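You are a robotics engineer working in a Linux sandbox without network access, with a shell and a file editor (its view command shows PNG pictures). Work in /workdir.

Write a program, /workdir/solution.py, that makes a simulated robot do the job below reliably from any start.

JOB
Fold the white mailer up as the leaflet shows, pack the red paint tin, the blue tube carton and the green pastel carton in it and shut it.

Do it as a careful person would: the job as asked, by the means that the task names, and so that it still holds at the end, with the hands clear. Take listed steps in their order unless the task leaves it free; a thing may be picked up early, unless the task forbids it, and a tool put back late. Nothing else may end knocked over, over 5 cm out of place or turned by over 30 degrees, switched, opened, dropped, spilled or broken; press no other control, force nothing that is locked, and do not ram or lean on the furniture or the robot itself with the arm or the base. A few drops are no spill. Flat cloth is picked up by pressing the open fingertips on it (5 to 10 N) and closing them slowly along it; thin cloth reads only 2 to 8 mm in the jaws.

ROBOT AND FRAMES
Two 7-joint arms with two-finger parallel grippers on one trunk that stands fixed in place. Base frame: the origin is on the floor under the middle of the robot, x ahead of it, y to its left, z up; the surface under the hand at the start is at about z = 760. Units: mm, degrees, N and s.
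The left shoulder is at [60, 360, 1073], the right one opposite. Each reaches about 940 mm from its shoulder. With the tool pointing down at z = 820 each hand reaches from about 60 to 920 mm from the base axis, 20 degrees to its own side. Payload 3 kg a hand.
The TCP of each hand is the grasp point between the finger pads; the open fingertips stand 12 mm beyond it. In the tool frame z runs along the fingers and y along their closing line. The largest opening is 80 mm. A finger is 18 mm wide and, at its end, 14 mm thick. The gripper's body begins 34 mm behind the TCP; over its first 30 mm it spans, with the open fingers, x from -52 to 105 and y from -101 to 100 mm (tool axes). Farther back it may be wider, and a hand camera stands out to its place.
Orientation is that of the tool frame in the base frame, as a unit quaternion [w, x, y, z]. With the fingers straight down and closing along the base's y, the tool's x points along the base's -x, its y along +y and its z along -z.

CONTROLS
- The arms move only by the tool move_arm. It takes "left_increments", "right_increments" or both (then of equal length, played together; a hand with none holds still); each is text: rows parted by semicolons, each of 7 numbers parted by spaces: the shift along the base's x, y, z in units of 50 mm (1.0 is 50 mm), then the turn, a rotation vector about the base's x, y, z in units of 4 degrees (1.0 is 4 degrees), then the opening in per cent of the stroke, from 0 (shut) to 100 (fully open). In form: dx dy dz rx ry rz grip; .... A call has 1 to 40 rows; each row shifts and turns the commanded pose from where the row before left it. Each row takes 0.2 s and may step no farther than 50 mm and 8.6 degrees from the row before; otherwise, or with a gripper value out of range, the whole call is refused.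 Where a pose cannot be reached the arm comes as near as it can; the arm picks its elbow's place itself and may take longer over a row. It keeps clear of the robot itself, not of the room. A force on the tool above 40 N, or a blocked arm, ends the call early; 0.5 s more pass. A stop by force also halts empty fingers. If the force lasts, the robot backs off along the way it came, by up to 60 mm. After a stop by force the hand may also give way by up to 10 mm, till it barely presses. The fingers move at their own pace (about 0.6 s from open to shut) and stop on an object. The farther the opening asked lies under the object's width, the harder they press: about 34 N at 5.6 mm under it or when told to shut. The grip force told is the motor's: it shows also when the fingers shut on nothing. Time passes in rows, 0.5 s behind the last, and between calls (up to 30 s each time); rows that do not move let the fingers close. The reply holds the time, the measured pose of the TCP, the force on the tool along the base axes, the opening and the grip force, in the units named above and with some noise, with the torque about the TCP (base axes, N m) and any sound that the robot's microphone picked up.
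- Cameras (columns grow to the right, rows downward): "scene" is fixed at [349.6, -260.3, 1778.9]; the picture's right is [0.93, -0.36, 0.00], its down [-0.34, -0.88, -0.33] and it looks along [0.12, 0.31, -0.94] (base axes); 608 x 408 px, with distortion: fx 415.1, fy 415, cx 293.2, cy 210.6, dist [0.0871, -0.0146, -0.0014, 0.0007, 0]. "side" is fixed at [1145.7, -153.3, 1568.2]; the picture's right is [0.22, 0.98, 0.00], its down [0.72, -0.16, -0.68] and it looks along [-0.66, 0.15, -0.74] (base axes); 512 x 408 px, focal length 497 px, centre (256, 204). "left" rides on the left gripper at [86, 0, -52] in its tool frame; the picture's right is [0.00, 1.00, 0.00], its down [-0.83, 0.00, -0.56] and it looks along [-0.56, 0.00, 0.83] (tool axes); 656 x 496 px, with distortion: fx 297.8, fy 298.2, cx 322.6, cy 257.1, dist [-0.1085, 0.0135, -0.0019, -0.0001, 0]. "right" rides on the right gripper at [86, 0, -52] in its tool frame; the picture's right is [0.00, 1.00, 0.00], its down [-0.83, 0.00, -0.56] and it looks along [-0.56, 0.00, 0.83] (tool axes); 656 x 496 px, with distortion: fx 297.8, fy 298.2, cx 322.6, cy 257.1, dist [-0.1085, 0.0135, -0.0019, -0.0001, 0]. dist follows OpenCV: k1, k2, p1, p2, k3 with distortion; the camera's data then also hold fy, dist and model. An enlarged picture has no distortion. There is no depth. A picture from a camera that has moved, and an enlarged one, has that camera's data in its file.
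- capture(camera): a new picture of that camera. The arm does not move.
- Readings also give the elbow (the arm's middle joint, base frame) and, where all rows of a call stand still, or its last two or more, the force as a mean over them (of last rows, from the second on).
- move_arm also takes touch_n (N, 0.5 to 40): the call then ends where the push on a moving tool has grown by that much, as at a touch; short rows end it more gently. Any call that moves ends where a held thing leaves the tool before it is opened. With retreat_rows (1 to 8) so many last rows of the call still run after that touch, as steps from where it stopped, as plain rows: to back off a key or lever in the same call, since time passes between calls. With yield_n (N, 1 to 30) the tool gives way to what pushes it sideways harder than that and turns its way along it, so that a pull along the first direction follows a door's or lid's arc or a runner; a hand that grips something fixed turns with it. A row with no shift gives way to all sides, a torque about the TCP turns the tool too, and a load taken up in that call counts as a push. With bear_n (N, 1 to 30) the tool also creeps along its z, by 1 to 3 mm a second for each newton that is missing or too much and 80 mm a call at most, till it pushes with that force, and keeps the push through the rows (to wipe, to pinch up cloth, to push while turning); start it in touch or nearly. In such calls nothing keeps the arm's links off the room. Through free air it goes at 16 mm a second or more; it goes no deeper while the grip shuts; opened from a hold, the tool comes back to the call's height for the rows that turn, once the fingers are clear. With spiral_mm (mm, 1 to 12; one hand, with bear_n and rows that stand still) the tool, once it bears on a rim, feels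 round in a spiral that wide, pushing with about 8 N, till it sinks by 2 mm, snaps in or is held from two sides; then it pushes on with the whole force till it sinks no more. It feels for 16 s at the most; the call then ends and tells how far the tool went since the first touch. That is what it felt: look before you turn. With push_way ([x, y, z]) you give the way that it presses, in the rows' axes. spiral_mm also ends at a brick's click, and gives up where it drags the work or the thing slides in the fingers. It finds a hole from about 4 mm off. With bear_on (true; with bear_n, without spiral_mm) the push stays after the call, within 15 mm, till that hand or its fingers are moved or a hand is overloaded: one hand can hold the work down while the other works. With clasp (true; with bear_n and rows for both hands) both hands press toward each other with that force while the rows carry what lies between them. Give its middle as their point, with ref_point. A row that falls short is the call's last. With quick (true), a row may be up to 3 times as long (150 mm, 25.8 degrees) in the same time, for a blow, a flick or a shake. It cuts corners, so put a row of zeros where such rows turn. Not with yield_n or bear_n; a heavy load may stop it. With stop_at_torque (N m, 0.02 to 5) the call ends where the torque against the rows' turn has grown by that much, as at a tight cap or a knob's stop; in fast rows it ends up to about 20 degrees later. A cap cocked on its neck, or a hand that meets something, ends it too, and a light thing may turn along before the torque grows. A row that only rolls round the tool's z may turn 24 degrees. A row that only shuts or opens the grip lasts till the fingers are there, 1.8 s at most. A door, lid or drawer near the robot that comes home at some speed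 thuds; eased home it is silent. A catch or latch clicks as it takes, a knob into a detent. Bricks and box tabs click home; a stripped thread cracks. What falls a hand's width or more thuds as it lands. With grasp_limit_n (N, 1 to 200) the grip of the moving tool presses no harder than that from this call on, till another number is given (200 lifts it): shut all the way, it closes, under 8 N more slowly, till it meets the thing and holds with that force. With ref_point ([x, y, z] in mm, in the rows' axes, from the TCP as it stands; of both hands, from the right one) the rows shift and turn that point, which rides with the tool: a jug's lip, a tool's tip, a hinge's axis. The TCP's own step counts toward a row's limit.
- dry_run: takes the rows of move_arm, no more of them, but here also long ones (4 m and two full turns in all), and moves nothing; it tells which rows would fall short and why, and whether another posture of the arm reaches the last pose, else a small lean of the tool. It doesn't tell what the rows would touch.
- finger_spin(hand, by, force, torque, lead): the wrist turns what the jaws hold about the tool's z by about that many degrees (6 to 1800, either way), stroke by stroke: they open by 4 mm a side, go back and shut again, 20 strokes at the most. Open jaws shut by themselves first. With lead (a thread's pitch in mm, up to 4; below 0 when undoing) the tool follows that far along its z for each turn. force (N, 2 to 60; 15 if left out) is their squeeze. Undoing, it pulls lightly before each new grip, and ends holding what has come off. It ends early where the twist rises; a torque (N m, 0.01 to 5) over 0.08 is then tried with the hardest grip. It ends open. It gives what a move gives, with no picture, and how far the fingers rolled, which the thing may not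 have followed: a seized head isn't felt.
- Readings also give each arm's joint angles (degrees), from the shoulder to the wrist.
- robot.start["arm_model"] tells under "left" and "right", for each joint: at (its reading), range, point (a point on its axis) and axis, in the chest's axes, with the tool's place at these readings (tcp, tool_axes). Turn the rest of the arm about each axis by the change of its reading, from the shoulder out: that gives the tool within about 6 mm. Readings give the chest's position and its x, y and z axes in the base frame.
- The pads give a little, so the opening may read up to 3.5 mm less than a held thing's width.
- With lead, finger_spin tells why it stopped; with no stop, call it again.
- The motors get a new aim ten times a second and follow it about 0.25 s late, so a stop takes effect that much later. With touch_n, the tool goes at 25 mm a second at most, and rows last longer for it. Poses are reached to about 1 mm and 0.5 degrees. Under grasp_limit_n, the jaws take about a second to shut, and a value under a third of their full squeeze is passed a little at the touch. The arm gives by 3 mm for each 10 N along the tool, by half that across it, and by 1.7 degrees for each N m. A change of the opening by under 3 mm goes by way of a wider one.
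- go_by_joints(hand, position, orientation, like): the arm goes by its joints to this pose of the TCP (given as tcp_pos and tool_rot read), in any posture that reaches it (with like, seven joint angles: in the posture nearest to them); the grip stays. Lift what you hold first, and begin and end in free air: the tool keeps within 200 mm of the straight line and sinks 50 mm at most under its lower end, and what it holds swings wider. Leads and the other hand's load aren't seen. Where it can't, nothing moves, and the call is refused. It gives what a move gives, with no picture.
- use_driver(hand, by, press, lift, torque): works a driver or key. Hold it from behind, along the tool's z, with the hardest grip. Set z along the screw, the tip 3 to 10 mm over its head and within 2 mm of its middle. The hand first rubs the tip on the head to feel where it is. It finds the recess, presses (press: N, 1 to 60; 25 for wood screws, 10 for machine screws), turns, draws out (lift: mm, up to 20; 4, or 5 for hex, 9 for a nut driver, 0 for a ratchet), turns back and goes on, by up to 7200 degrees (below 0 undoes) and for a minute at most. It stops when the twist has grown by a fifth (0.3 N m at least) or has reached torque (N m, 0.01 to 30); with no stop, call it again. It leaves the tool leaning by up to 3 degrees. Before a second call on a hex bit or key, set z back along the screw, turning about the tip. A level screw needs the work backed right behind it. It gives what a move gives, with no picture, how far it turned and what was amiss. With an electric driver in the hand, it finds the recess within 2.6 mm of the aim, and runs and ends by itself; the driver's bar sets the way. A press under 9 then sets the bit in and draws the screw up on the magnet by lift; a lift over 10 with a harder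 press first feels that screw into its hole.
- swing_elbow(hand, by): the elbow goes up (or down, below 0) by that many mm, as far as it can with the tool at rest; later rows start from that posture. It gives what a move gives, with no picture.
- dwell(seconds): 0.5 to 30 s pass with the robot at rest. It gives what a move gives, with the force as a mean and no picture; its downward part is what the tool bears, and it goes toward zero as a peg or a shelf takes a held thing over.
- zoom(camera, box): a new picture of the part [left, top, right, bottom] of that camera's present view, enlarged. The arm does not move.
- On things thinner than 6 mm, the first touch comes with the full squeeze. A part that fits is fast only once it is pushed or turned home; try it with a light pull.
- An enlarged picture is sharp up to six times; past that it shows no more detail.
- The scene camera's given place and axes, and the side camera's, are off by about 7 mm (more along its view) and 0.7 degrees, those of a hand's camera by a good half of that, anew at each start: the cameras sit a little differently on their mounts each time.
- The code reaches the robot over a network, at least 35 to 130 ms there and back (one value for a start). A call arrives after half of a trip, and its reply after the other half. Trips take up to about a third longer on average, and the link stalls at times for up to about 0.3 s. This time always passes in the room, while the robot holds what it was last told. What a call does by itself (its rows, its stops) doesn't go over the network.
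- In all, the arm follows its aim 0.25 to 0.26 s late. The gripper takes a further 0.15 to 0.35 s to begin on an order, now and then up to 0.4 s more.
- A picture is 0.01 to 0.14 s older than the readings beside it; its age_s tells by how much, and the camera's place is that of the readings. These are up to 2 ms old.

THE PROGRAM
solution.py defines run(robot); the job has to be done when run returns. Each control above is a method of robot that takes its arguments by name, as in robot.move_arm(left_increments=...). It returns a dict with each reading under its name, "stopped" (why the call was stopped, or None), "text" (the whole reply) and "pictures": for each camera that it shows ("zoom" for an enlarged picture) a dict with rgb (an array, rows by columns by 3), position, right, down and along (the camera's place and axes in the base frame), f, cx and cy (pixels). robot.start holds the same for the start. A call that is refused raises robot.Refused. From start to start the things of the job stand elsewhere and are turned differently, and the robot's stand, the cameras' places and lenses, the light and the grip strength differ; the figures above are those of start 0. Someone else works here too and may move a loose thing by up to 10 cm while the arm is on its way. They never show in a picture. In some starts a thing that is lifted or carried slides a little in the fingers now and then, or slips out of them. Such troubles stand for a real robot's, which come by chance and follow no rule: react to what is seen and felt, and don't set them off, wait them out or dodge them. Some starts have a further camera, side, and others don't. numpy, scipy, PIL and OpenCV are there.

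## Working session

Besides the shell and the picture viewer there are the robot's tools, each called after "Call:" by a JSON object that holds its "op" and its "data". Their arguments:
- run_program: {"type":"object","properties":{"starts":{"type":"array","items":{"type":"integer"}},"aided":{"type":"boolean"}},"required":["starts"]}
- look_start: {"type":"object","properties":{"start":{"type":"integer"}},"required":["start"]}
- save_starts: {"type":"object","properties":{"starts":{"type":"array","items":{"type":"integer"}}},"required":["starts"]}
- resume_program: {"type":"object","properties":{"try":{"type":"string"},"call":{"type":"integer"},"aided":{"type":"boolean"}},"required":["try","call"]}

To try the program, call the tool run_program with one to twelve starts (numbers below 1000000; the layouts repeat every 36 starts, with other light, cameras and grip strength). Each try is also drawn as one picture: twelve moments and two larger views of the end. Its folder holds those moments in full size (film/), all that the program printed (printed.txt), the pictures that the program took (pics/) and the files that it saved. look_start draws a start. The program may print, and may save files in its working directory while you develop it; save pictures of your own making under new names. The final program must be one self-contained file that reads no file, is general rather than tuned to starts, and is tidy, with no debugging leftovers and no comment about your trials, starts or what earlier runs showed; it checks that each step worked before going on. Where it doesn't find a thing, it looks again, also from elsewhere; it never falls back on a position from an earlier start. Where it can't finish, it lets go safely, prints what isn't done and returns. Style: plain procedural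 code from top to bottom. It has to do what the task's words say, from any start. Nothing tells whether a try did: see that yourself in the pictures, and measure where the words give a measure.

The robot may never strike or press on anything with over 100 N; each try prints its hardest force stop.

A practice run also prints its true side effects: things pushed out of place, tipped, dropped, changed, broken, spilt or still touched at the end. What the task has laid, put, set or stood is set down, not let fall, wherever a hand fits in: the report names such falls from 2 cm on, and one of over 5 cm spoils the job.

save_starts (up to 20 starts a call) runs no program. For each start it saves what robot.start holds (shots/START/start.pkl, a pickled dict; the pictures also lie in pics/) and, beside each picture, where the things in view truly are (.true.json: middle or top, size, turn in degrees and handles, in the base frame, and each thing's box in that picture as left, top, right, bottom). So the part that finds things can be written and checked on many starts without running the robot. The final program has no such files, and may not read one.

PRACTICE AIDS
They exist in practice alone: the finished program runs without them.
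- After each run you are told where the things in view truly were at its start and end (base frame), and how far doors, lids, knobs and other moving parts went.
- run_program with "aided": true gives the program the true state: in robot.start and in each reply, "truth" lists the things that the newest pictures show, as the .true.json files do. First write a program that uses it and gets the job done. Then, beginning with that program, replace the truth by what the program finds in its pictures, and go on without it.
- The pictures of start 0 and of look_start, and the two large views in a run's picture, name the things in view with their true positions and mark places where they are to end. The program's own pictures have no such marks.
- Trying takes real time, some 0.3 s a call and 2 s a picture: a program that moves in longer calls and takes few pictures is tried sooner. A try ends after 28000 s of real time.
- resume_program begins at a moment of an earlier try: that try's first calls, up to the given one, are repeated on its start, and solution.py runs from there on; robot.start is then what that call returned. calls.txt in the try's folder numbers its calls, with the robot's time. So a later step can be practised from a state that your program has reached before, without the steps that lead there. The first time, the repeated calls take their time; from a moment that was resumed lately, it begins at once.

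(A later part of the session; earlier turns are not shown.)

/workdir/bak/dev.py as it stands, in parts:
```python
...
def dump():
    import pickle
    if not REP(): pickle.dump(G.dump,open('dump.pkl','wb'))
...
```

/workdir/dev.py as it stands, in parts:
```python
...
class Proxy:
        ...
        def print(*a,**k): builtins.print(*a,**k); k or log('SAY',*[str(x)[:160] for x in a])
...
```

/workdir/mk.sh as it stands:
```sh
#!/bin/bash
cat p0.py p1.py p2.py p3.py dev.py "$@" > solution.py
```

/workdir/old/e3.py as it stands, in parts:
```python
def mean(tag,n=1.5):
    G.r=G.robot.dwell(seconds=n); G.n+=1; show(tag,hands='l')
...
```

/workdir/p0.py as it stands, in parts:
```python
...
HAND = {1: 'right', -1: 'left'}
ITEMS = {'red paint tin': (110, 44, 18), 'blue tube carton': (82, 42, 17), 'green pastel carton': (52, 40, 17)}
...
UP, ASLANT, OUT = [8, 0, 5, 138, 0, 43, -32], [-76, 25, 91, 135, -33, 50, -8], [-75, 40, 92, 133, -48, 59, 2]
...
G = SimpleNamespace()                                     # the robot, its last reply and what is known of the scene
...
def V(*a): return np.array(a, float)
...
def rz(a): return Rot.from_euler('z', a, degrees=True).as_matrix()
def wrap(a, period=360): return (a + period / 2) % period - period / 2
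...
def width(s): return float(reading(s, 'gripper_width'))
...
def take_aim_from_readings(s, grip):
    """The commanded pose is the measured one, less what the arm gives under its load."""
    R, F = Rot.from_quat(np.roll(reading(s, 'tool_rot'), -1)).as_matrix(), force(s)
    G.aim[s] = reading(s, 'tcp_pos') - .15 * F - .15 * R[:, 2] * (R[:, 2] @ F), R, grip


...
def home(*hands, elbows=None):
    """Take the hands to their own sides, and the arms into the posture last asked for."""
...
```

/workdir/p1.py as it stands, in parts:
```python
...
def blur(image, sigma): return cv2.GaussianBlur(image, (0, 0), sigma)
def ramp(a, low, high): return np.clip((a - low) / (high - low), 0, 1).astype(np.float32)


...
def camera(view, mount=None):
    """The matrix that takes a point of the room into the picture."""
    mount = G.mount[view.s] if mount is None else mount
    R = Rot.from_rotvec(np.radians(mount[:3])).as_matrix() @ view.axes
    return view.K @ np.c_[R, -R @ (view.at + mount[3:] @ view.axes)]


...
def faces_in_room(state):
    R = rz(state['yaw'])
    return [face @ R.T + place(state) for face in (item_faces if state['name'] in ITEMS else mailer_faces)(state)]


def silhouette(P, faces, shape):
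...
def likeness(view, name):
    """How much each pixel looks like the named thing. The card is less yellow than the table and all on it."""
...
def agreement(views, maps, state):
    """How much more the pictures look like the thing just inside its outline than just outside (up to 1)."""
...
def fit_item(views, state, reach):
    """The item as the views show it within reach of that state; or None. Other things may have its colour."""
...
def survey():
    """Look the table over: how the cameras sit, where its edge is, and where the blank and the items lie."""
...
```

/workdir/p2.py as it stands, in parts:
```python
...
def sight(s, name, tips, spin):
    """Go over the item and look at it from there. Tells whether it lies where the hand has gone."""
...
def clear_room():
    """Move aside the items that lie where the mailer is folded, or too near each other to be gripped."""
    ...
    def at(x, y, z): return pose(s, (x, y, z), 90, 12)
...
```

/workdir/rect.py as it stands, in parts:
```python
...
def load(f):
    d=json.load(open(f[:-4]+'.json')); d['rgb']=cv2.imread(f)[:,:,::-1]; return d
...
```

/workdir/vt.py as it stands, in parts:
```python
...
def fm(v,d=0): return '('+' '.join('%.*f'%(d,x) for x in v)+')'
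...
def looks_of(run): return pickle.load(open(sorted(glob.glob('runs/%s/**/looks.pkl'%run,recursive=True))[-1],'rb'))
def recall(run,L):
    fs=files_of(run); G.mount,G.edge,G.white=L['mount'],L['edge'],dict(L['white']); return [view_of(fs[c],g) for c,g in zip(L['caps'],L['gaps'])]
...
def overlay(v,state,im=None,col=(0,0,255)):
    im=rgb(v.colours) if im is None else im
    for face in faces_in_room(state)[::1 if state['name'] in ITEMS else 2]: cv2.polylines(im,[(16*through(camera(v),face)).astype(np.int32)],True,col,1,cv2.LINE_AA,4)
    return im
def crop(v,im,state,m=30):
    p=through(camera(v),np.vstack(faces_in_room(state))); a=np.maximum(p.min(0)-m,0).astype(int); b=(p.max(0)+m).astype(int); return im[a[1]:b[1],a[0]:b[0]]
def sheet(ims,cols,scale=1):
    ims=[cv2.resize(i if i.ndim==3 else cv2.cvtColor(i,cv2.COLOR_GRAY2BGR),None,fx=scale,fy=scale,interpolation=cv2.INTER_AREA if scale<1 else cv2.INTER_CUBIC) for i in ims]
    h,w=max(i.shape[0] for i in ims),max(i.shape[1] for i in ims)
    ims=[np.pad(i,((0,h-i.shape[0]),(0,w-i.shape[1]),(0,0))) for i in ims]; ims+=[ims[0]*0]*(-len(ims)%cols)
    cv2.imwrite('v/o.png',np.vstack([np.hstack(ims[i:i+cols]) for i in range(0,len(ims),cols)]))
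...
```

View /workdir/runs/037_start2/film.png

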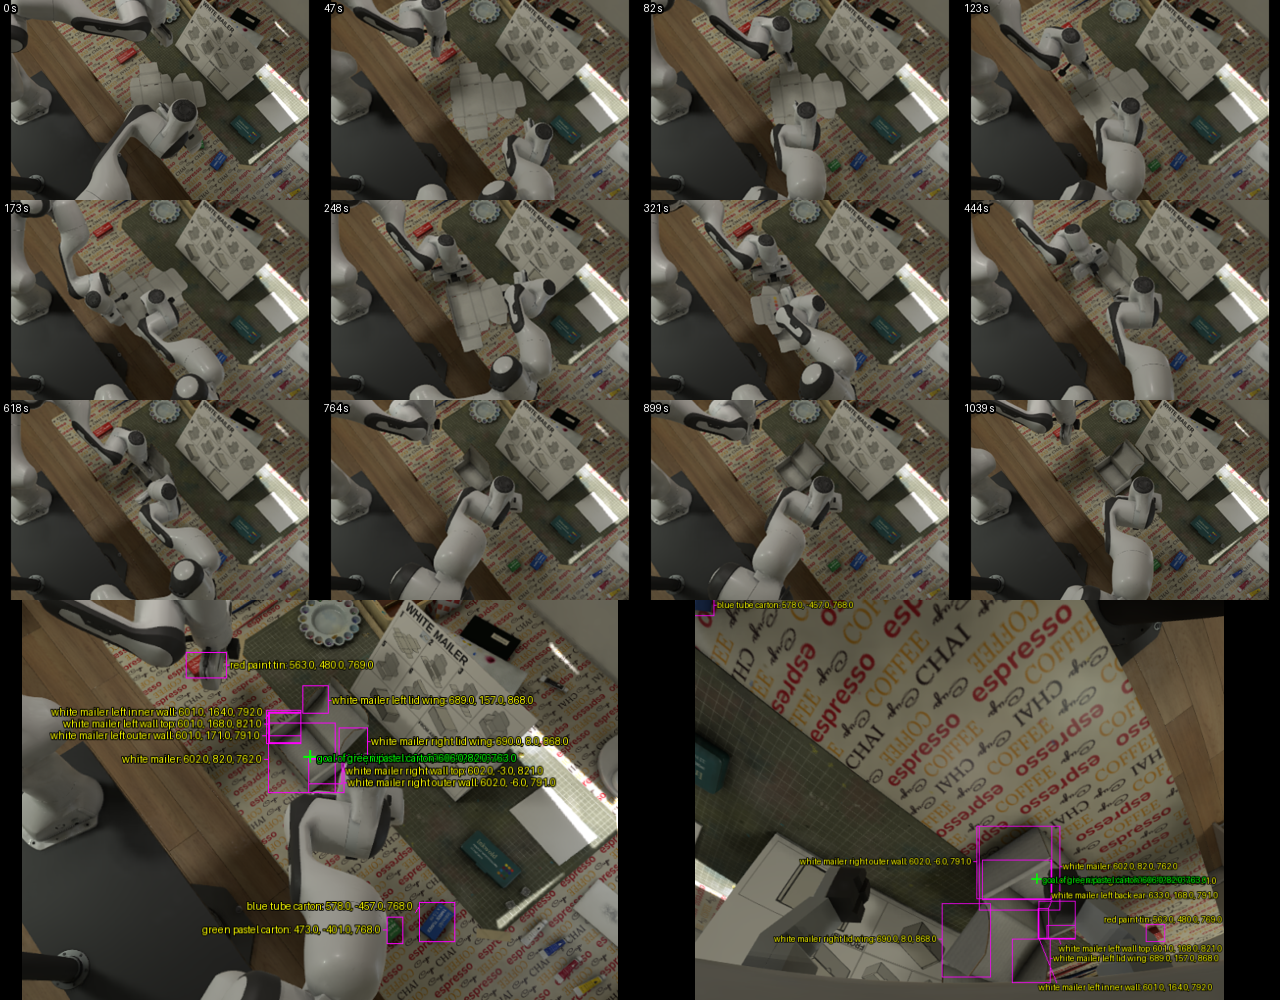

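```bash
cd /workdir; cat > rs.py <<'F'
import sys,glob,pickle,numpy as np
from scipy.spatial.transform import Rotation as Rot
f=lambda v,d=1:'('+' '.join('%.*f'%(d,x) for x in v)+')'
for p in sorted(glob.glob('runs/%s*/dump.pkl'%sys.argv[1])):
    D=pickle.load(open(p,'rb')); T={}
    for i,d in enumerate(D):
        for t in d.get('truth',[]): T[t['name'].replace('white mailer ','')]=t
        if d['tag']=='roll_side' and D[i+1]['tag']!='roll_side':
            s=d['hands'][0]; h='right' if s==1 else 'left'; q=d[h+'_tool_rot']; R=Rot.from_quat([*q[1:],q[0]]).as_matrix()
            m=T['white mailer']; Rt=Rot.from_euler('z',m['yaw'],degrees=True).as_matrix(); ct=np.array([*m['centre'][:2],760])
            tip=d[h+'_tcp_pos']+12*R[:,2]
            print(p.split('/')[1][4:],d['n'],h[0],'bel',f(d['R'].T@(tip-d['c'])*(s,1,1)),'true',f(Rt.T@(tip-ct)*(s,1,1)),'yawerr %.1f'%((m['yaw']-np.degrees(np.arctan2(d['R'][1,0],d['R'][0,0]))+180)%360-180),'F',f(d['R'].T@d[h+'_wrist_force']*(s,1,1),0),'ow,top,in',f([T[h+' '+k]['now'] for k in('outer wall','wall top','inner wall')],0),'STOP' if d['stopped'] else '')
F
python3 rs.py 037; python3 rs.py 036
```

```text
start13 351 l bel (66.3 -7.7 38.9) true (66.2 -7.8 38.9) yawerr 0.0 F (1 0 2) ow,top,in (90 99 20) 
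start13 383 r bel (65.7 -8.3 38.5) true (66.2 -11.0 38.5) yawerr 0.8 F (-1 0 2) ow,top,in (90 89 32) 
start15 292 l bel (65.4 -8.3 39.5) true (67.1 -9.0 39.5) yawerr -0.1 F (0 1 1) ow,top,in (90 99 20) 
start15 324 r bel (66.5 -7.6 38.7) true (68.5 -11.4 38.7) yawerr 0.8 F (1 1 2) ow,top,in (90 99 23) 
start2 299 l bel (65.8 -7.9 38.5) true (65.6 -10.2 38.5) yawerr -1.0 F (1 1 3) ow,top,in (90 99 20) 
start2 335 r bel (66.6 -8.3 39.6) true (68.0 -9.7 39.6) yawerr 0.5 F (1 0 2) ow,top,in (90 89 32) 
start22 253 l bel (65.6 -7.8 38.7) true (66.0 -9.8 38.7) yawerr -0.6 F (0 0 2) ow,top,in (90 99 20) 
start22 286 r bel (65.3 -9.4 37.5) true (67.4 -11.7 37.5) yawerr 0.4 F (-1 1 2) ow,top,in (90 99 23) 
start28 310 l bel (63.9 -6.3 61.5) true (63.4 -8.3 61.5) yawerr -1.1 F (-0 0 6) ow,top,in (90 81 12) STOP
start28 338 l bel (67.3 -8.9 37.9) true (66.6 -8.5 37.9) yawerr -0.3 F (-1 0 3) ow,top,in (90 99 22) 
start28 373 r bel (66.2 -7.6 39.6) true (67.9 -6.9 39.6) yawerr 0.1 F (0 0 2) ow,top,in (90 99 20) 
start33 266 l bel (64.7 -7.6 37.4) true (65.9 -8.7 37.4) yawerr -0.7 F (-0 1 3) ow,top,in (90 99 22) 
start33 290 l bel (67.5 -8.1 38.8) true (71.1 -8.3 38.8) yawerr -0.5 F (2 -1 4) ow,top,in (81 18 102) 
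start33 335 l bel (65.7 -6.0 37.3) true (68.0 -8.1 37.3) yawerr 0.4 F (0 -0 1) ow,top,in (87 33 94) 
start33 374 r bel (63.8 -6.7 61.5) true (61.9 -9.4 61.5) yawerr 0.3 F (1 -2 5) ow,top,in (90 86 6) STOP
start33 400 r bel (66.5 -6.2 39.9) true (66.0 -8.4 39.9) yawerr 0.3 F (2 1 4) ow,top,in (90 99 19) 
start4 285 l bel (66.1 -8.5 40.1) true (66.3 -9.9 40.1) yawerr -0.4 F (1 1 2) ow,top,in (90 98 21) 
start4 325 r bel (65.9 -9.4 37.9) true (69.0 -14.1 37.9) yawerr 1.2 F (1 0 3) ow,top,in (90 89 34) 
start5 271 l bel (66.2 -8.5 38.9) true (68.5 -9.8 38.9) yawerr -0.3 F (-0 -1 3) ow,top,in (90 99 22) 
start5 303 r bel (66.8 -8.3 38.6) true (67.8 -11.4 38.6) yawerr 1.0 F (0 -0 1) ow,top,in (90 88 34) 
start7 226 l bel (65.1 -8.6 39.1) true (65.9 -10.5 39.1) yawerr -0.6 F (0 0 1) ow,top,in (90 98 21) 
start7 258 r bel (66.3 -7.9 39.2) true (67.9 -10.5 39.2) yawerr 0.6 F (-0 0 3) ow,top,in (90 99 22) 
start8 231 l bel (63.6 -7.9 60.4) true (63.3 -11.9 60.4) yawerr -0.5 F (-0 0 2) ow,top,in (90 82 12) STOP
start8 258 l bel (67.6 -7.7 38.8) true (66.5 -10.0 38.8) yawerr -0.9 F (-3 -0 1) ow,top,in (90 99 21) 
start8 293 r bel (66.2 -9.2 37.4) true (69.3 -12.9 37.4) yawerr 0.7 F (-1 1 2) ow,top,in (90 99 23) 
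```

```bash
cd /workdir; grep "^I" runs/03[567]*/log.txt | sed 's/runs\///; s/\/log.txt//' | tr '\n' '|' | cut -c1-3000; echo; cat > s3.py <<'F'
D.override=False
def main(robot):
    G.robot, G.reply, G.aim, G.clicks, G.line, G.elbows = robot, robot.start, {}, 0, 0, UP
    G.white, G.locked = {s: V(.06, .02) for s in HAND}, {s: False for s in HAND}
    for s in HAND: take_aim_from_readings(s, min(80, width(s)))
    survey(); clear_room(); home(1,-1,elbows=ASLANT)
    for name in ITEMS:
        s = -1 if G.items[name]['y'] > 0 else 1
        for tips,spin in ((150,75),(60,75),(150,20)): sight(s,name,tips,spin)
        home(1,-1)
D.main=main
F
./mk.sh s3.py
```

```text
035_start22:I16 gre q0.86 (1.5 -3.0 1.0)|035_start3:I16 red q0.89 (3.0 0.5 0.0)|035_start6:I402 blu q0.00 none|035_start6:I431 blu q0.00 none|035_start6:I437 blu q0.57 none|035_start6:I463 blu q0.00 none|036_start12:I16 gre q0.94 (3.0 1.5 -0.8)|036_start12:I411 red q0.62 (2.0 0.0 -0.8)|036_start28:I24 red q0.75 (-1.5 3.0 2.0)|036_start3:I16 red q0.88 (3.0 0.0 0.0)|036_start3:I419 red q0.91 (-1.5 -4.0 0.6)|036_start3:I447 blu q1.00 (-3.0 -1.5 0.0)|036_start31:I486 gre q0.98 (3.2 0.4 1.1)|036_start35:I48 red q0.69 (-4.0 5.5 -1.4)|036_start35:I51 red q0.73 (-3.0 -2.0 -0.1)|036_start35:I53 red q0.75 (-3.5 -1.5 0.5)|036_start35:I387 red q0.95 (-0.7 1.1 3.6)|036_start8:I17 blu q0.98 (1.5 -3.5 -0.2)|037_start15:I419 red q0.92 (9.0 -3.5 1.0)|037_start2:I16 blu q0.98 (3.0 0.5 -0.1)|037_start2:I434 red q0.55 none|037_start2:I445 red q0.56 none|037_start2:I456 red q0.56 none|037_start2:I467 red q0.56 none|037_start2:I478 red q0.56 none|037_start2:I489 red q0.57 none|037_start22:I16 blu q0.98 (-1.0 -3.0 -0.5)|037_start22:I381 red q0.62 (1.5 -1.0 0.0)|037_start28:I525 gre q0.65 (3.5 -3.0 -0.8)|037_start4:I16 red q0.81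 (-3.0 -1.0 -0.2)|037_start4:I24 red q0.64 (-3.5 -2.0 -0.2)|037_start4:I439 red q0.18 none|037_start4:I450 red q0.88 (-0.5 -3.0 1.2)|037_start4:I522 gre q0.00 none|037_start4:I533 gre q0.64 (-1.5 1.5 1.4)|037_start7:I16 blu q0.97 (4.0 -1.5 0.0)|037_start7:I34 gre q0.98 (3.0 -1.5 1.6)|037_start7:I353 red q0.80 (3.0 0.0 0.0)|037_start7:I364 red q0.97 (2.9 0.9 0.2)|037_start7:I381 blu q0.98 (3.5 -1.0 0.6)|037_start7:I383 blu q0.96 (3.0 -0.5 0.6)|037_start7:I392 blu q0.98 (4.3 -0.1 -1.0)|037_start7:I419 gre q0.98 (3.8 -1.1 0.2)|037_start8:I17 blu q0.99 (2.0 -3.0 -0.2)|037_start8:I388 red q0.78 (3.0 -1.0 0.0)|037_start8:I455 gre q0.96 (3.1 -1.6 -0.1)|
```

Call:
{"op": "run_program", "data": {"starts": [2,4,35,15,38], "aided": true}}

```text
start 2: the program ran to its end; ended at 98 s after 67 calls; force stops 0; side effects: none; picture: runs/038_start2/film.png
truly, at the start (base frame, mm): white mailer middle [528.0, -17.0, 763.0], turned -121.0 degrees; red paint tin middle [572.0, 269.0, 769.0], turned 0.0 degrees; white mailer inside top [531.0, -19.0, 764.0], turned -121.0 degrees; blue tube carton middle [578.0, -457.0, 768.0], turned -168.0 degrees; green pastel carton middle [555.0, -338.0, 768.0], turned 148.0 degrees; white mailer left inner wall middle [621.0, 141.0, 763.0], turned to 0.0 degrees (shut 90.0, open 0.0); white mailer left wall top middle [605.0, 113.0, 763.0], turned to 0.0 degrees (shut 90.0, open 0.0); white mailer left outer wall middle [588.0, 85.0, 763.0], turned to 0.0 degrees (shut 90.0, open 0.0); white mailer left back ear middle [654.0, 35.0, 763.0], turned to 0.0 degrees (shut 90.0, open 0.0); white mailer left front ear middle [513.0, 119.0, 762.0], turned to -0.0 degrees (shut 90.0, open 0.0); white mailer right inner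 wall middle [434.0, -174.0, 762.0], turned to 0.0 degrees (shut 90.0, open 0.0); white mailer left lid wing middle [721.0, -17.0, 764.0], turned to -0.0 degrees (shut 90.0, open 0.0); white mailer right wall top middle [451.0, -146.0, 762.0], turned to 0.0 degrees (shut 90.0, open 0.0); white mailer right outer wall middle [467.0, -118.0, 762.0], turned to 0.0 degrees (shut 90.0, open 0.0); white mailer right back ear middle [543.0, -152.0, 763.0], turned to -0.0 degrees (shut 90.0, open 0.0); white mailer back wall middle [600.0, -60.0, 763.0], turned to -0.0 degrees (shut 90.0, open 0.0)
truly, at the end (base frame, mm): white mailer middle [528.0, -17.0, 763.0], turned -121.0 degrees; red paint tin middle [564.0, 479.0, 769.0], turned 0.0 degrees; white mailer inside top [531.0, -19.0, 764.0], turned -121.0 degrees; blue tube carton middle [578.0, -457.0, 768.0], turned -168.0 degrees; green pastel carton middle [475.0, -399.0, 768.0], turned 179.0 degrees; white mailer right back ear middle [543.0, -152.0, 763.0], turned to -0.0 degrees (shut 90.0, open 0.0); white mailer right lid wing middle [620.0, -186.0, 763.0], turned to 0.0 degrees (shut 90.0, open 0.0); white mailer right inner wall middle [434.0, -174.0, 762.0], turned to 0.0 degrees (shut 90.0, open 0.0); white mailer left front ear middle [513.0, 119.0, 762.0], turned to -0.0 degrees (shut 90.0, open 0.0); white mailer left inner wall middle [621.0, 141.0, 763.0], turned to 0.0 degrees (shut 90.0, open 0.0); white mailer right wall top middle [451.0, -146.0, 762.0], turned to 0.0 degrees (shut 90.0, open 0.0); white mailer left wall top middle [605.0, 113.0, 763.0], turned to 0.0 degrees (shut 90.0, open 0.0); white mailer right outer wall middle [467.0, -118.0, 762.0], turned to 0.0 degrees (shut 90.0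, open 0.0); white mailer left outer wall middle [588.0, 85.0, 763.0], turned to 0.0 degrees (shut 90.0, open 0.0); white mailer lid middle [670.0, -101.0, 764.0], turned to -0.0 degrees (shut 90.0, open 0.0); white mailer back wall middle [600.0, -60.0, 763.0], turned to -0.0 degrees (shut 90.0, open 0.0)
truly, parts that move: white mailer left inner wall turns from 90 (shut) to 0 (open) degrees: 0 at the start, 0 to 0 on the way, 0 at the end; white mailer left wall top turns from 90 (shut) to 0 (open) degrees: 0 at the start, 0 to 0 on the way, 0 at the end; white mailer left outer wall turns from 90 (shut) to 0 (open) degrees: 0 at the start, 0 to 0 on the way, 0 at the end; white mailer left back ear turns from 90 (shut) to 0 (open) degrees: 0 at the start, 0 to 0 on the way, 0 at the end; white mailer left front ear turns from 90 (shut) to 0 (open) degrees: -0 at the start, -0 to -0 on the way, -0 at the end; white mailer right inner wall turns from 90 (shut) to 0 (open) degrees: 0 at the start, 0 to 0 on the way, 0 at the end; white mailer left lid wing turns from 90 (shut) to 0 (open) degrees: -0 at the start, -0 to -0 on the way, -0 at the end; white mailer right wall top turns from 90 (shut) to 0 (open) degrees: 0 at the start, 0 to 0 on the way, 0 at the end

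start 4: the program crashed; ended at 145 s after 98 calls; force stops 0; side effects: none; picture: runs/038_start4/film.png
truly, at the start (base frame, mm): white mailer middle [563.0, 79.0, 762.0], turned -106.0 degrees; red paint tin middle [505.0, 469.0, 769.0], turned -141.0 degrees; white mailer inside top [567.0, 77.0, 764.0], turned -106.0 degrees; blue tube carton middle [467.0, -309.0, 768.0], turned 108.0 degrees; green pastel carton middle [588.0, -251.0, 768.0], turned 73.0 degrees; white mailer right inner wall middle [512.0, -97.0, 762.0], turned to -0.0 degrees (shut 90.0, open 0.0); white mailer right wall top middle [521.0, -66.0, 762.0], turned to -0.0 degrees (shut 90.0, open 0.0); white mailer right outer wall middle [530.0, -35.0, 762.0], turned to -0.0 degrees (shut 90.0, open 0.0); white mailer right back ear middle [612.0, -48.0, 763.0], turned to -0.0 degrees (shut 90.0, open 0.0); white mailer right lid wing middle [695.0, -62.0, 763.0], turned to 0.0 degrees (shut 90.0, open 0.0); white mailer right front ear middle [454.0, -3.0, 762.0], turned to 0.0 degrees (shut 90.0, open 0.0); white mailer left inner wall middle [613.0, 255.0, 763.0], turned to -0.0 degrees (shut 90.0, open 0.0); white mailer left wall top middle [604.0, 224.0, 763.0], turned to -0.0 degrees (shut 90.0, open 0.0); white mailer left outer wall middle [595.0, 192.0, 763.0], turned to -0.0 degrees (shut 90.0, open 0.0); white mailer left front ear middle [514.0, 206.0, 762.0], turned to -0.0 degrees (shut 90.0, open 0.0); white mailer left back ear middle [672.0, 160.0, 763.0], turned to 0.0 degrees (shut 90.0, open 0.0)
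truly, at the end (base frame, mm): white mailer middle [563.0, 79.0, 762.0], turned -106.0 degrees; red paint tin middle [494.0, 481.0, 769.0], turned -178.0 degrees; white mailer inside top [567.0, 77.0, 764.0], turned -106.0 degrees; blue tube carton middle [531.0, -285.0, 768.0], turned 106.0 degrees; green pastel carton middle [596.0, -248.0, 768.0], turned 75.0 degrees; white mailer left front ear middle [514.0, 206.0, 762.0], turned to -0.0 degrees (shut 90.0, open 0.0); white mailer left wall top middle [604.0, 224.0, 763.0], turned to -0.0 degrees (shut 90.0, open 0.0); white mailer left inner wall middle [613.0, 255.0, 763.0], turned to -0.0 degrees (shut 90.0, open 0.0); white mailer left outer wall middle [595.0, 192.0, 763.0], turned to -0.0 degrees (shut 90.0, open 0.0); white mailer right inner wall middle [512.0, -97.0, 762.0], turned to -0.0 degrees (shut 90.0, open 0.0); white mailer left back ear middle [672.0, 160.0, 763.0], turned to 0.0 degrees (shut 90.0, open 0.0); white mailer front wall middle [483.0, 102.0, 762.0], turned to 0.0 degrees (shut 90.0, open 0.0); white mailer right wall top middle [521.0, -66.0, 762.0], turned to -0.0 degrees (shut 90.0, open 0.0); white mailer right outer wall middle [530.0, -35.0, 762.0], turned to -0.0 degrees (shut 90.0, open 0.0); white mailer right back ear middle [612.0, -48.0, 763.0], turned to -0.0 degrees (shut 90.0, open 0.0); white mailer back wall middle [643.0, 56.0, 763.0], turned to 0.0 degrees (shut 90.0, open 0.0)
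truly, parts that move: white mailer right inner wall turns from 90 (shut) to 0 (open) degrees: -0 at the start, -0 to -0 on the way, -0 at the end; white mailer right wall top turns from 90 (shut) to 0 (open) degrees: -0 at the start, -0 to -0 on the way, -0 at the end; white mailer right outer wall turns from 90 (shut) to 0 (open) degrees: -0 at the start, -0 to -0 on the way, -0 at the end; white mailer right back ear turns from 90 (shut) to 0 (open) degrees: -0 at the start, -0 to -0 on the way, -0 at the end; white mailer right lid wing turns from 90 (shut) to 0 (open) degrees: 0 at the start, 0 to 0 on the way, 0 at the end; white mailer right front ear turns from 90 (shut) to 0 (open) degrees: 0 at the start, 0 to 0 on the way, 0 at the end; white mailer left inner wall turns from 90 (shut) to 0 (open) degrees: -0 at the start, -0 to -0 on the way, -0 at the end; white mailer left wall top turns from 90 (shut) to 0 (open) degrees: -0 at the start, -0 to -0 on the way, -0 at the end
Moving the red paint tin aside: what the hand held slipped out
Traceback (most recent call last):
  File "solution.py", line 1150, in run
    try: (D.__dict__.get('main') or _run)(Proxy(robot))
         ~~~~~~~~~~~~~~~~~~~~~~~~~~~~~~~~^^^^^^^^^^^^^^
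  File "solution.py", line 1157, in main
    survey(); clear_room(); home(1,-1,elbows=ASLANT)
              ~~~~~~~~~~^^
  File "solution.py", line 619, in clear_room
    park(name)
    ~~~~^^^^^^
  File "solution.py", line 601, in park
    pick(s, name, 5, 20)
    ~~~~^^^^^^^^^^^^^^^^
  File "solution.py", line 578, in pick
    raise Unfinished('the %s cannot be picked up' % name)
<run_path>.Unfinished: the blue tube carton cannot be picked up

start 35: the program ran to its end; ended at 116 s after 79 calls; force stops 0; side effects: none; picture: runs/038_start35/film.png
truly, at the start (base frame, mm): white mailer middle [500.0, -18.0, 762.0], turned -144.0 degrees; red paint tin middle [479.0, 255.0, 769.0], turned -143.0 degrees; white mailer inside top [503.0, -21.0, 764.0], turned -144.0 degrees; blue tube carton middle [429.0, -276.0, 768.0], turned -86.0 degrees; green pastel carton middle [559.0, -330.0, 768.0], turned -68.0 degrees; white mailer left inner wall middle [649.0, 89.0, 763.0], turned to -0.0 degrees (shut 90.0, open 0.0); white mailer left front ear middle [541.0, 112.0, 763.0], turned to -0.0 degrees (shut 90.0, open 0.0); white mailer left wall top middle [623.0, 70.0, 763.0], turned to -0.0 degrees (shut 90.0, open 0.0); white mailer left outer wall middle [596.0, 51.0, 763.0], turned to -0.0 degrees (shut 90.0, open 0.0); white mailer right lid wing middle [518.0, -210.0, 763.0], turned to -0.0 degrees (shut 90.0, open 0.0); white mailer right back ear middle [460.0, -148.0, 762.0], turned to -0.0 degrees (shut 90.0, open 0.0); white mailer left back ear middle [637.0, -21.0, 763.0], turned to 0.0 degrees (shut 90.0, open 0.0); white mailer right inner wall middle [352.0, -125.0, 761.0], turned to -0.0 degrees (shut 90.0, open 0.0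); white mailer right wall top middle [378.0, -106.0, 762.0], turned to -0.0 degrees (shut 90.0, open 0.0); white mailer front wall middle [452.0, 50.0, 762.0], turned to 0.0 degrees (shut 90.0, open 0.0); white mailer right outer wall middle [405.0, -87.0, 762.0], turned to 0.0 degrees (shut 90.0, open 0.0)
truly, at the end (base frame, mm): white mailer middle [500.0, -18.0, 762.0], turned -144.0 degrees; red paint tin middle [473.0, 480.0, 769.0], turned 179.0 degrees; white mailer inside top [503.0, -21.0, 764.0], turned -144.0 degrees; blue tube carton middle [485.0, -342.0, 768.0], turned -180.0 degrees; green pastel carton middle [567.0, -400.0, 768.0], turned 0.0 degrees; white mailer right lid wing middle [518.0, -210.0, 763.0], turned to -0.0 degrees (shut 90.0, open 0.0); white mailer tuck flap middle [643.0, -215.0, 763.0], turned to -0.0 degrees (shut 90.0, open 0.0); white mailer lid middle [597.0, -152.0, 763.0], turned to -0.0 degrees (shut 90.0, open 0.0); white mailer right back ear middle [460.0, -148.0, 762.0], turned to -0.0 degrees (shut 90.0, open 0.0); white mailer left front ear middle [541.0, 112.0, 763.0], turned to -0.0 degrees (shut 90.0, open 0.0); white mailer back wall middle [549.0, -86.0, 763.0], turned to 0.0 degrees (shut 90.0, open 0.0); white mailer left inner wall middle [649.0, 89.0, 763.0], turned to -0.0 degrees (shut 90.0, open 0.0); white mailer left wall top middle [623.0, 70.0, 763.0], turned to -0.0 degrees (shut 90.0, open 0.0); white mailer left outer wall middle [596.0, 51.0, 763.0], turned to -0.0 degrees (shut 90.0, open 0.0); white mailer left lid wing middle [677.0, -95.0, 764.0], turned to 0.0 degrees (shut 90.0, open 0.0); white mailer right outer wall middle [405.0, -87.0, 762.0], turned to 0.0 degrees (shut 90.0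, open 0.0)
truly, parts that move: white mailer left inner wall turns from 90 (shut) to 0 (open) degrees: -0 at the start, -0 to -0 on the way, -0 at the end; white mailer left front ear turns from 90 (shut) to 0 (open) degrees: -0 at the start, -0 to -0 on the way, -0 at the end; white mailer left wall top turns from 90 (shut) to 0 (open) degrees: -0 at the start, -0 to -0 on the way, -0 at the end; white mailer left outer wall turns from 90 (shut) to 0 (open) degrees: -0 at the start, -0 to -0 on the way, -0 at the end; white mailer right lid wing turns from 90 (shut) to 0 (open) degrees: -0 at the start, -0 to -0 on the way, -0 at the end; white mailer right back ear turns from 90 (shut) to 0 (open) degrees: -0 at the start, -0 to -0 on the way, -0 at the end; white mailer left back ear turns from 90 (shut) to 0 (open) degrees: 0 at the start, 0 to 0 on the way, 0 at the end; white mailer right inner wall turns from 90 (shut) to 0 (open) degrees: -0 at the start, -0 to -0 on the way, -0 at the end

start 15: the program ran to its end; ended at 126 s after 91 calls; force stops 0; side effects: none; picture: runs/038_start15/film.png
truly, at the start (base frame, mm): white mailer middle [627.0, -79.0, 763.0], turned 64.0 degrees; red paint tin middle [543.0, 326.0, 769.0], turned -161.0 degrees; white mailer inside top [623.0, -77.0, 764.0], turned 64.0 degrees; blue tube carton middle [674.0, -318.0, 770.0], turned -27.0 degrees; green pastel carton middle [512.0, -365.0, 768.0], turned 165.0 degrees; white mailer right back ear middle [600.0, 55.0, 763.0], turned to -0.0 degrees (shut 90.0, open 0.0); white mailer right lid wing middle [520.0, 82.0, 762.0], turned to -0.0 degrees (shut 90.0, open 0.0); white mailer right wall top middle [692.0, 57.0, 763.0], turned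 to -0.0 degrees (shut 90.0, open 0.0); white mailer right inner wall middle [706.0, 86.0, 764.0], turned to -0.0 degrees (shut 90.0, open 0.0); white mailer right outer wall middle [678.0, 28.0, 763.0], turned to 0.0 degrees (shut 90.0, open 0.0); white mailer back wall middle [551.0, -43.0, 762.0], turned to 0.0 degrees (shut 90.0, open 0.0); white mailer lid middle [478.0, -7.0, 762.0], turned to 0.0 degrees (shut 90.0, open 0.0); white mailer right front ear middle [748.0, -17.0, 764.0], turned to -0.0 degrees (shut 90.0, open 0.0); white mailer left inner wall middle [547.0, -244.0, 762.0], turned to -0.0 degrees (shut 90.0, open 0.0); white mailer tuck flap middle [407.0, 27.0, 761.0], turned to -0.0 degrees (shut 90.0, open 0.0); white mailer left wall top middle [561.0, -215.0, 762.0], turned to -0.0 degrees (shut 90.0, open 0.0)
truly, at the end (base frame, mm): white mailer middle [627.0, -79.0, 763.0], turned 64.0 degrees; red paint tin middle [552.0, 480.0, 769.0], turned -179.0 degrees; white mailer inside top [623.0, -77.0, 764.0], turned 64.0 degrees; blue tube carton middle [645.0, -399.0, 768.0], turned 0.0 degrees; green pastel carton middle [525.0, -400.0, 768.0], turned -180.0 degrees; white mailer left inner wall middle [547.0, -244.0, 762.0], turned to -0.0 degrees (shut 90.0, open 0.0); white mailer left wall top middle [561.0, -215.0, 762.0], turned to -0.0 degrees (shut 90.0, open 0.0); white mailer left outer wall middle [576.0, -185.0, 763.0], turned to -0.1 degrees (shut 90.0, open 0.0); white mailer left back ear middle [506.0, -141.0, 762.0], turned to 0.0 degrees (shut 90.0, open 0.0); white mailer left front ear middle [654.0, -212.0, 763.0], turned to -0.0 degrees (shut 90.0, open 0.0); white mailer right lid wing middle [520.0, 82.0, 762.0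], turned to -0.0 degrees (shut 90.0, open 0.0); white mailer left lid wing middle [434.0, -96.0, 762.0], turned to 0.0 degrees (shut 90.0, open 0.0); white mailer right back ear middle [600.0, 55.0, 763.0], turned to -0.0 degrees (shut 90.0, open 0.0); white mailer back wall middle [551.0, -43.0, 762.0], turned to 0.0 degrees (shut 90.0, open 0.0); white mailer front wall middle [702.0, -115.0, 763.0], turned to -0.0 degrees (shut 90.0, open 0.0); white mailer right inner wall middle [706.0, 86.0, 764.0], turned to -0.0 degrees (shut 90.0, open 0.0)
truly, parts that move: white mailer right back ear turns from 90 (shut) to 0 (open) degrees: -0 at the start, -0 to -0 on the way, -0 at the end; white mailer right lid wing turns from 90 (shut) to 0 (open) degrees: -0 at the start, -0 to -0 on the way, -0 at the end; white mailer right wall top turns from 90 (shut) to 0 (open) degrees: -0 at the start, -0 to -0 on the way, -0 at the end; white mailer right inner wall turns from 90 (shut) to 0 (open) degrees: -0 at the start, -0 to -0 on the way, -0 at the end; white mailer right outer wall turns from 90 (shut) to 0 (open) degrees: 0 at the start, 0 to 0 on the way, 0 at the end; white mailer back wall turns from 90 (shut) to 0 (open) degrees: 0 at the start, 0 to 0 on the way, 0 at the end; white mailer lid turns from 90 (shut) to 0 (open) degrees: 0 at the start, 0 to 0 on the way, 0 at the end; white mailer right front ear turns from 90 (shut) to 0 (open) degrees: -0 at the start, -0 to -0 on the way, -0 at the end

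start 38: the program ran to its end; ended at 92 s after 67 calls; force stops 0; side effects: none; picture: runs/038_start38/film.png
truly, at the start (base frame, mm): white mailer middle [528.0, -17.0, 763.0], turned -121.0 degrees; red paint tin middle [572.0, 269.0, 769.0], turned 0.0 degrees; white mailer inside top [531.0, -19.0, 764.0], turned -121.0 degrees; blue tube carton middle [578.0, -457.0, 768.0], turned -168.0 degrees; green pastel carton middle [555.0, -338.0, 768.0], turned 148.0 degrees; white mailer left inner wall middle [621.0, 141.0, 763.0], turned to 0.0 degrees (shut 90.0, open 0.0); white mailer left wall top middle [605.0, 113.0, 763.0], turned to 0.0 degrees (shut 90.0, open 0.0); white mailer left outer wall middle [588.0, 85.0, 763.0], turned to 0.0 degrees (shut 90.0, open 0.0); white mailer left back ear middle [654.0, 35.0, 763.0], turned to 0.0 degrees (shut 90.0, open 0.0); white mailer right inner wall middle [434.0, -174.0, 762.0], turned to 0.0 degrees (shut 90.0, open 0.0); white mailer left front ear middle [513.0, 119.0, 762.0], turned to -0.0 degrees (shut 90.0, open 0.0); white mailer right back ear middle [543.0, -152.0, 763.0], turned to -0.0 degrees (shut 90.0, open 0.0); white mailer right wall top middle [451.0, -146.0, 762.0], turned to 0.0 degrees (shut 90.0, open 0.0); white mailer right lid wing middle [620.0, -186.0, 763.0], turned to 0.0 degrees (shut 90.0, open 0.0); white mailer left lid wing middle [721.0, -17.0, 764.0], turned to -0.0 degrees (shut 90.0, open 0.0); white mailer right outer wall middle [467.0, -118.0, 762.0], turned to 0.0 degrees (shut 90.0, open 0.0)
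truly, at the end (base frame, mm): white mailer middle [528.0, -17.0, 763.0], turned -121.0 degrees; red paint tin middle [563.0, 480.0, 769.0], turned 0.0 degrees; white mailer inside top [531.0, -19.0, 764.0], turned -121.0 degrees; blue tube carton middle [502.0, -472.0, 768.0], turned -168.0 degrees; green pastel carton middle [475.0, -400.0, 768.0], turned -180.0 degrees; white mailer right back ear middle [543.0, -152.0, 763.0], turned to -0.0 degrees (shut 90.0, open 0.0); white mailer right lid wing middle [620.0, -186.0, 763.0], turned to 0.0 degrees (shut 90.0, open 0.0); white mailer right inner wall middle [434.0, -174.0, 762.0], turned to 0.0 degrees (shut 90.0, open 0.0); white mailer left front ear middle [513.0, 119.0, 762.0], turned to -0.0 degrees (shut 90.0, open 0.0); white mailer left inner wall middle [621.0, 141.0, 763.0], turned to 0.0 degrees (shut 90.0, open 0.0); white mailer right wall top middle [451.0, -146.0, 762.0], turned to 0.0 degrees (shut 90.0, open 0.0); white mailer right outer wall middle [467.0, -118.0, 762.0], turned to 0.0 degrees (shut 90.0, open 0.0); white mailer left wall top middle [605.0, 113.0, 763.0], turned to 0.0 degrees (shut 90.0, open 0.0); white mailer left outer wall middle [588.0, 85.0, 763.0], turned to 0.0 degrees (shut 90.0, open 0.0); white mailer lid middle [670.0, -101.0, 764.0], turned to -0.0 degrees (shut 90.0, open 0.0); white mailer back wall middle [600.0, -60.0, 763.0], turned to -0.0 degrees (shut 90.0, open 0.0)
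truly, parts that move: white mailer left inner wall turns from 90 (shut) to 0 (open) degrees: 0 at the start, 0 to 0 on the way, 0 at the end; white mailer left wall top turns from 90 (shut) to 0 (open) degrees: 0 at the start, 0 to 0 on the way, 0 at the end; white mailer left outer wall turns from 90 (shut) to 0 (open) degrees: 0 at the start, 0 to 0 on the way, 0 at the end; white mailer left back ear turns from 90 (shut) to 0 (open) degrees: 0 at the start, 0 to 0 on the way, 0 at the end; white mailer right inner wall turns from 90 (shut) to 0 (open) degrees: 0 at the start, 0 to 0 on the way, 0 at the end; white mailer left front ear turns from 90 (shut) to 0 (open) degrees: -0 at the start, -0 to -0 on the way, -0 at the end; white mailer right back ear turns from 90 (shut) to 0 (open) degrees: -0 at the start, -0 to -0 on the way, -0 at the end; white mailer right wall top turns from 90 (shut) to 0 (open) degrees: 0 at the start, 0 to 0 on the way, 0 at the end
```

```bash
cd /workdir; for s in 2 4 35 15 38; do echo "== $s"; cut -c1-110 runs/038_start$s/log.txt; done; python3 - <<'F'
import pickle,numpy as np
D=pickle.load(open('/workdir/runs/038_start4/dump.pkl','rb'))
last={}
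for d in D:
    for t in d.get('truth',[]):
        if 'mailer' not in t['name']:
            v=(round(t['centre'][0]),round(t['centre'][1]),round(t['yaw']))
            if t['name'] not in last or np.abs(np.subtract(v,last[t['name']])).max()>2: print(d['n'],d['tag'],t['name'][:4],v,end=' | ')
            last[t['name']]=v
F
```

```text
== 2
L16 t18 q0.94 e(1.0 1.0 0.2) 
I47 red q0.56 none
I49 red q0.62 (1.5 0.5 0.0)
I51 red q0.57 none
== 4
L16 t18 q0.94 e(-0.4 0.8 0.0) 
I22 red q0.80 (-3.0 -0.5 -0.2)
I24 red q0.63 (-5.5 -0.5 -0.2)
#28 pick STOP stopped in row 2 (left hand): the held thing left the tool; the commanded pose is now the  
SAY Moving the red paint tin aside: what the hand held slipped out
#69 pick STOP stopped in row 4 (right hand): the force on the tool changed by as much as was asked; the  
#76 pick STOP stopped in row 4 (right hand): the force on the tool changed by as much as was asked; the  
#83 pick STOP stopped in row 4 (right hand): the force on the tool changed by as much as was asked; the  
#90 pick STOP stopped in row 4 (right hand): the force on the tool changed by as much as was asked; the  
#97 pick STOP stopped in row 4 (right hand): the force on the tool changed by as much as was asked; the  
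== 35
L16 t18 q0.94 e(0.0 1.1 0.0) 
I69 blu q0.98 (-3.5 -3.5 1.2)
== 15
L16 t19 q0.94 e(-0.6 1.8 0.2) 
#53 park STOP stopped in row 5 (left hand): the force on the tool changed by as much as was asked; the c 
== 38
L16 t17 q0.93 e(0.0 0.0 0.1) 
I47 red q0.61 (1.5 -1.5 -0.6)
I51 red q0.59 none
I56 blu q0.90 (-4.0 0.0 -0.1)
1 home red  (505, 469, -141) | 1 home blue (467, -309, 108) | 1 home gree (588, -251, 73) | Traceback (most recent call last):
  File "<stdin>", line 7, in <module>
KeyError: 'yaw'
```

```bash
cd /workdir; cat > t9.py <<'F'
from vt import *
ims=[]
for run in sys.argv[2:]:
    n=0
    for L in looks_of(run)[::-1]:
        if L['kind']!='item' or len(L['caps'])!=1 or not L['state']['name'].startswith(sys.argv[1]) or not L['truth'] or n>1: continue
        v=recall(run,L)[0]
        if n==0 and v.at[2]>760+200 or n==1 and v.at[2]<760+200: continue
        n+=1; t=L['truth']; m=likeness(v,t['name']); print(run,L['n'],'%.2f'%agreement([v],[m],t),end=' | ')
        for im in (overlay(v,t,col=(0,255,0)),(m*255).astype(np.uint8)):
            c=crop(v,im,t,25); k=240/max(c.shape[:2]); ims.append(cv2.resize(c,None,fx=k,fy=k))
sheet(ims,4,1)
F
python3 t9.py red 038_start2 038_start4 038_start35 038_start15
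```

```text
038_start2 49 0.61 | 038_start2 47 0.56 | 038_start4 50 0.85 | 038_start4 48 0.91 | 038_start35 62 0.87 | 038_start35 60 0.83 | 038_start15 72 0.79 | 038_start15 70 0.77 | 
```

View /workdir/v/o.png

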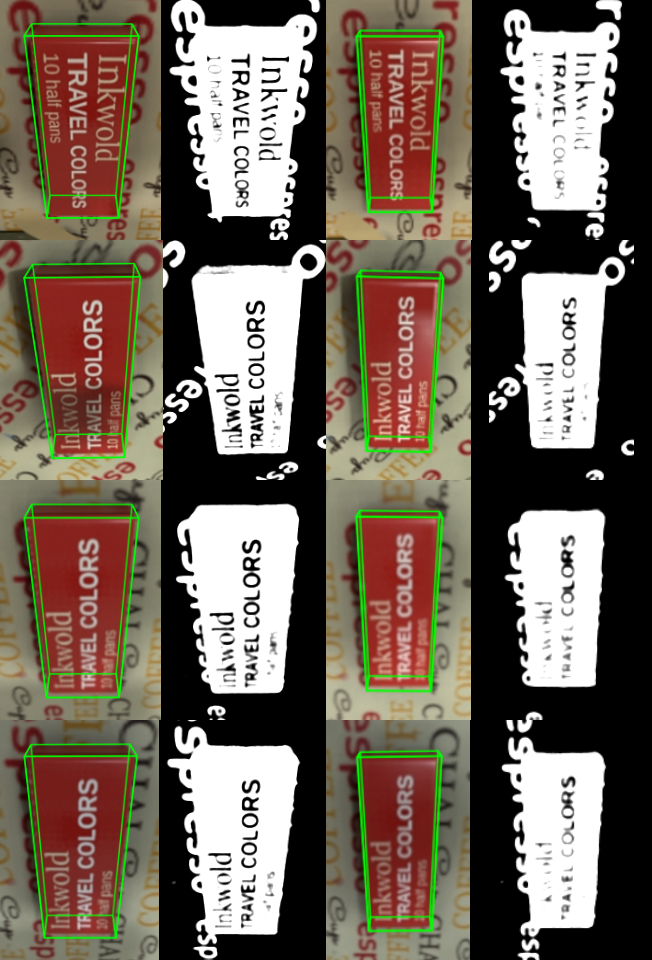

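```bash
cd /workdir; cat > t10.py <<'F'
from vt import *
ims=[]
for run in sys.argv[2:]:
    n=0
    for L in looks_of(run)[::-1]:
        if L['kind']!='item' or len(L['caps'])!=1 or not L['state']['name'].startswith(sys.argv[1]) or not L['truth'] or n>0: continue
        v=recall(run,L)[0]
        n+=1; t=L['truth']; m=likeness(v,t['name']); mask=silhouette(camera(v),faces_in_room(t),m.shape)
        r,g,b=cv2.split(blur(v.colours,.7))
        ins=(cv2.erode(mask,np.ones((5,5)))>0)&(m>.9); out=(cv2.dilate(mask,np.ones((81,81)))-cv2.dilate(mask,np.ones((7,7)))>0)&(m>.9)
        for nm,reg in(('in',ins),('out',out)): print(run,nm,*[fm(np.percentile(a[reg],[10,50,90]),2) for a in (r-g,g-b,r)])
        for im in (ramp(r-g,0,1.6),ramp(g-b,-.3,.3),ramp(r-(g+b)/2+2*(g-b),0,1.8)):
            c=crop(v,(im*255).astype(np.uint8),t,25); k=240/max(c.shape[:2]); ims.append(cv2.resize(c,None,fx=k,fy=k))
sheet(ims,6,1)
F
python3 t10.py red 038_start2 038_start4 038_start35 038_start38; python3 - <<'F'
import pickle,numpy as np
D=pickle.load(open('/workdir/runs/038_start4/dump.pkl','rb'))
last={}
for d in D:
    for t in d.get('truth',[]):
        if 'mailer' not in t['name']:
            v=(round(t['centre'][0]),round(t['centre'][1]),round(t.get('yaw',999)))
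            if t['name'] not in last or np.abs(np.subtract(v,last[t['name']])).max()>2: print(d['n'],d['tag'],t['name'][:4],v,end=' | ')
            last[t['name']]=v
F
```

```text
038_start2 in (0.57 1.09 1.31) (0.11 0.19 0.24) (4.60 4.68 4.83)
038_start2 out (0.49 0.73 1.13) (0.06 0.14 0.18) (4.23 4.48 4.73)
038_start4 in (0.59 1.13 1.25) (0.13 0.17 0.21) (4.33 4.72 4.77)
038_start4 out (0.47 0.72 1.03) (0.02 0.09 0.14) (4.43 4.56 4.80)
038_start35 in (0.52 1.05 1.26) (0.05 0.13 0.17) (4.60 4.65 4.84)
038_start35 out (0.43 0.57 0.86) (0.05 0.11 0.16) (3.83 4.25 4.67)
038_start38 in (0.47 0.95 1.15) (0.02 0.09 0.13) (4.70 4.78 4.93)
038_start38 out (0.42 0.62 0.98) (-0.04 0.05 0.09) (4.04 4.55 4.84)
1 home red  (505, 469, -141) | 1 home blue (467, -309, 108) | 1 home gree (588, -251, 73) | 21 sight wate (834, -325, 999) | 27 pick red  (503, 472, -141) | 34 back_off pock (835, -325, -86) | 34 back_off empt (795, -435, -108) | 55 park red  (494, 480, -178) | 61 sight blue (529, -286, 106) | 91 pick gree (595, -249, 75) | 
```

View /workdir/v/o.png

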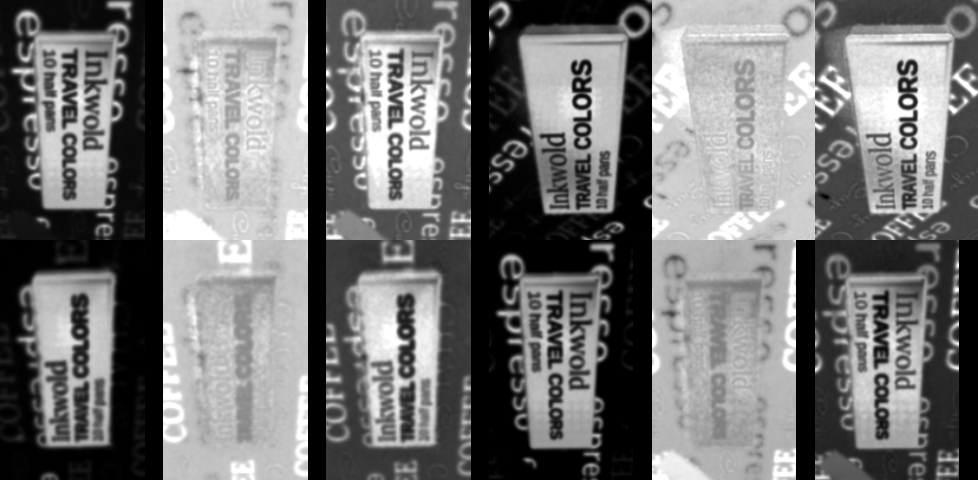

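```bash
cd /workdir; cat > t11.py <<'F'
from vt import *
_l=likeness; P={}
def likeness(view,name):
    if name.startswith('red'):
        r,g,b=cv2.split(blur(view.colours,.7)); e=r-g-np.abs(g-b); m=ramp(e,*P['r'])
        return m
    return _l(view,name)
_a=agreement; Q=[]
def agreement(*a): q=_a(*a); Q.append(q); return q
data=[]
for run in sys.argv[1:]:
    for L in looks_of(run):
        if L['kind']=='item' and L['state']['name'].startswith('red') and L['truth']: data.append((run,L,recall(run,L)))
for rr in ((.1,.3),(.25,.55),(.3,.7),(.35,.85),(.2,.9),(.5,.8)):
    P['r']=rr; E=[];q=[]
    for run,L,vs in data:
        G.mount,G.edge=L['mount'],L['edge']; Q.clear(); r=fit_item(vs,L['state'],*L['args']); t=L['truth']; q.append(max(Q))
        if r: E.append([*(rz(-t['yaw'])@V(r['x']-t['x'],r['y']-t['y'],0))[:2],wrap(r['yaw']-t['yaw'],180)])
    E=np.abs(E); print(rr,len(E),len(data),'mean',E.mean(0),'max',E.max(0),'q',fm(np.sort(q)[:6],2),'med %.2f'%np.median(q))
F
time python3 t11.py 038_start2 038_start4 038_start35 038_start38 038_start15
```

```text
Traceback (most recent call last):
  File "/workdir/t11.py", line 17, in <module>
    G.mount,G.edge=L['mount'],L['edge']; Q.clear(); r=fit_item(vs,L['state'],*L['args']); t=L['truth']; q.append(max(Q))
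                                                                                                                 ~~~^^^
ValueError: max() iterable argument is empty

real	0m2.009s
user	0m1.994s
sys	0m0.359s
```

```bash
cd /workdir; sed -i 's/^data=\[\]/import vt; vt.likeness=likeness; vt.agreement=agreement; data=[]/' t11.py; time python3 t11.py 038_start2 038_start4 038_start35 038_start38 038_start15
```

```text
(0.1, 0.3) 27 30 mean [1.1 0.8 0.4] max [4.6 3.1 1.6] q (0.56 0.57 0.59 0.61 0.62 0.63) med 0.82
(0.25, 0.55) 29 30 mean [1.9 0.9 0.8] max [4.  3.  2.5] q (0.58 0.60 0.62 0.62 0.63 0.64) med 0.74
(0.3, 0.7) 22 30 mean [2.2 0.9 0.7] max [4.6 2.5 3.8] q (0.47 0.51 0.52 0.57 0.58 0.59) med 0.64
(0.35, 0.85) 12 30 mean [2.7 1.4 0.7] max [4.5 2.5 2.1] q (0.36 0.38 0.42 0.45 0.48 0.50) med 0.58
(0.2, 0.9) 13 30 mean [2.7 1.1 0.7] max [4.5 2.5 1.5] q (0.43 0.44 0.46 0.47 0.49 0.52) med 0.59
(0.5, 0.8) 13 30 mean [2.5 1.3 0.7] max [3.9 2.5 2.2] q (0.22 0.33 0.37 0.38 0.43 0.43) med 0.56
real	1m43.265s
user	1m41.664s
sys	0m2.983s
```

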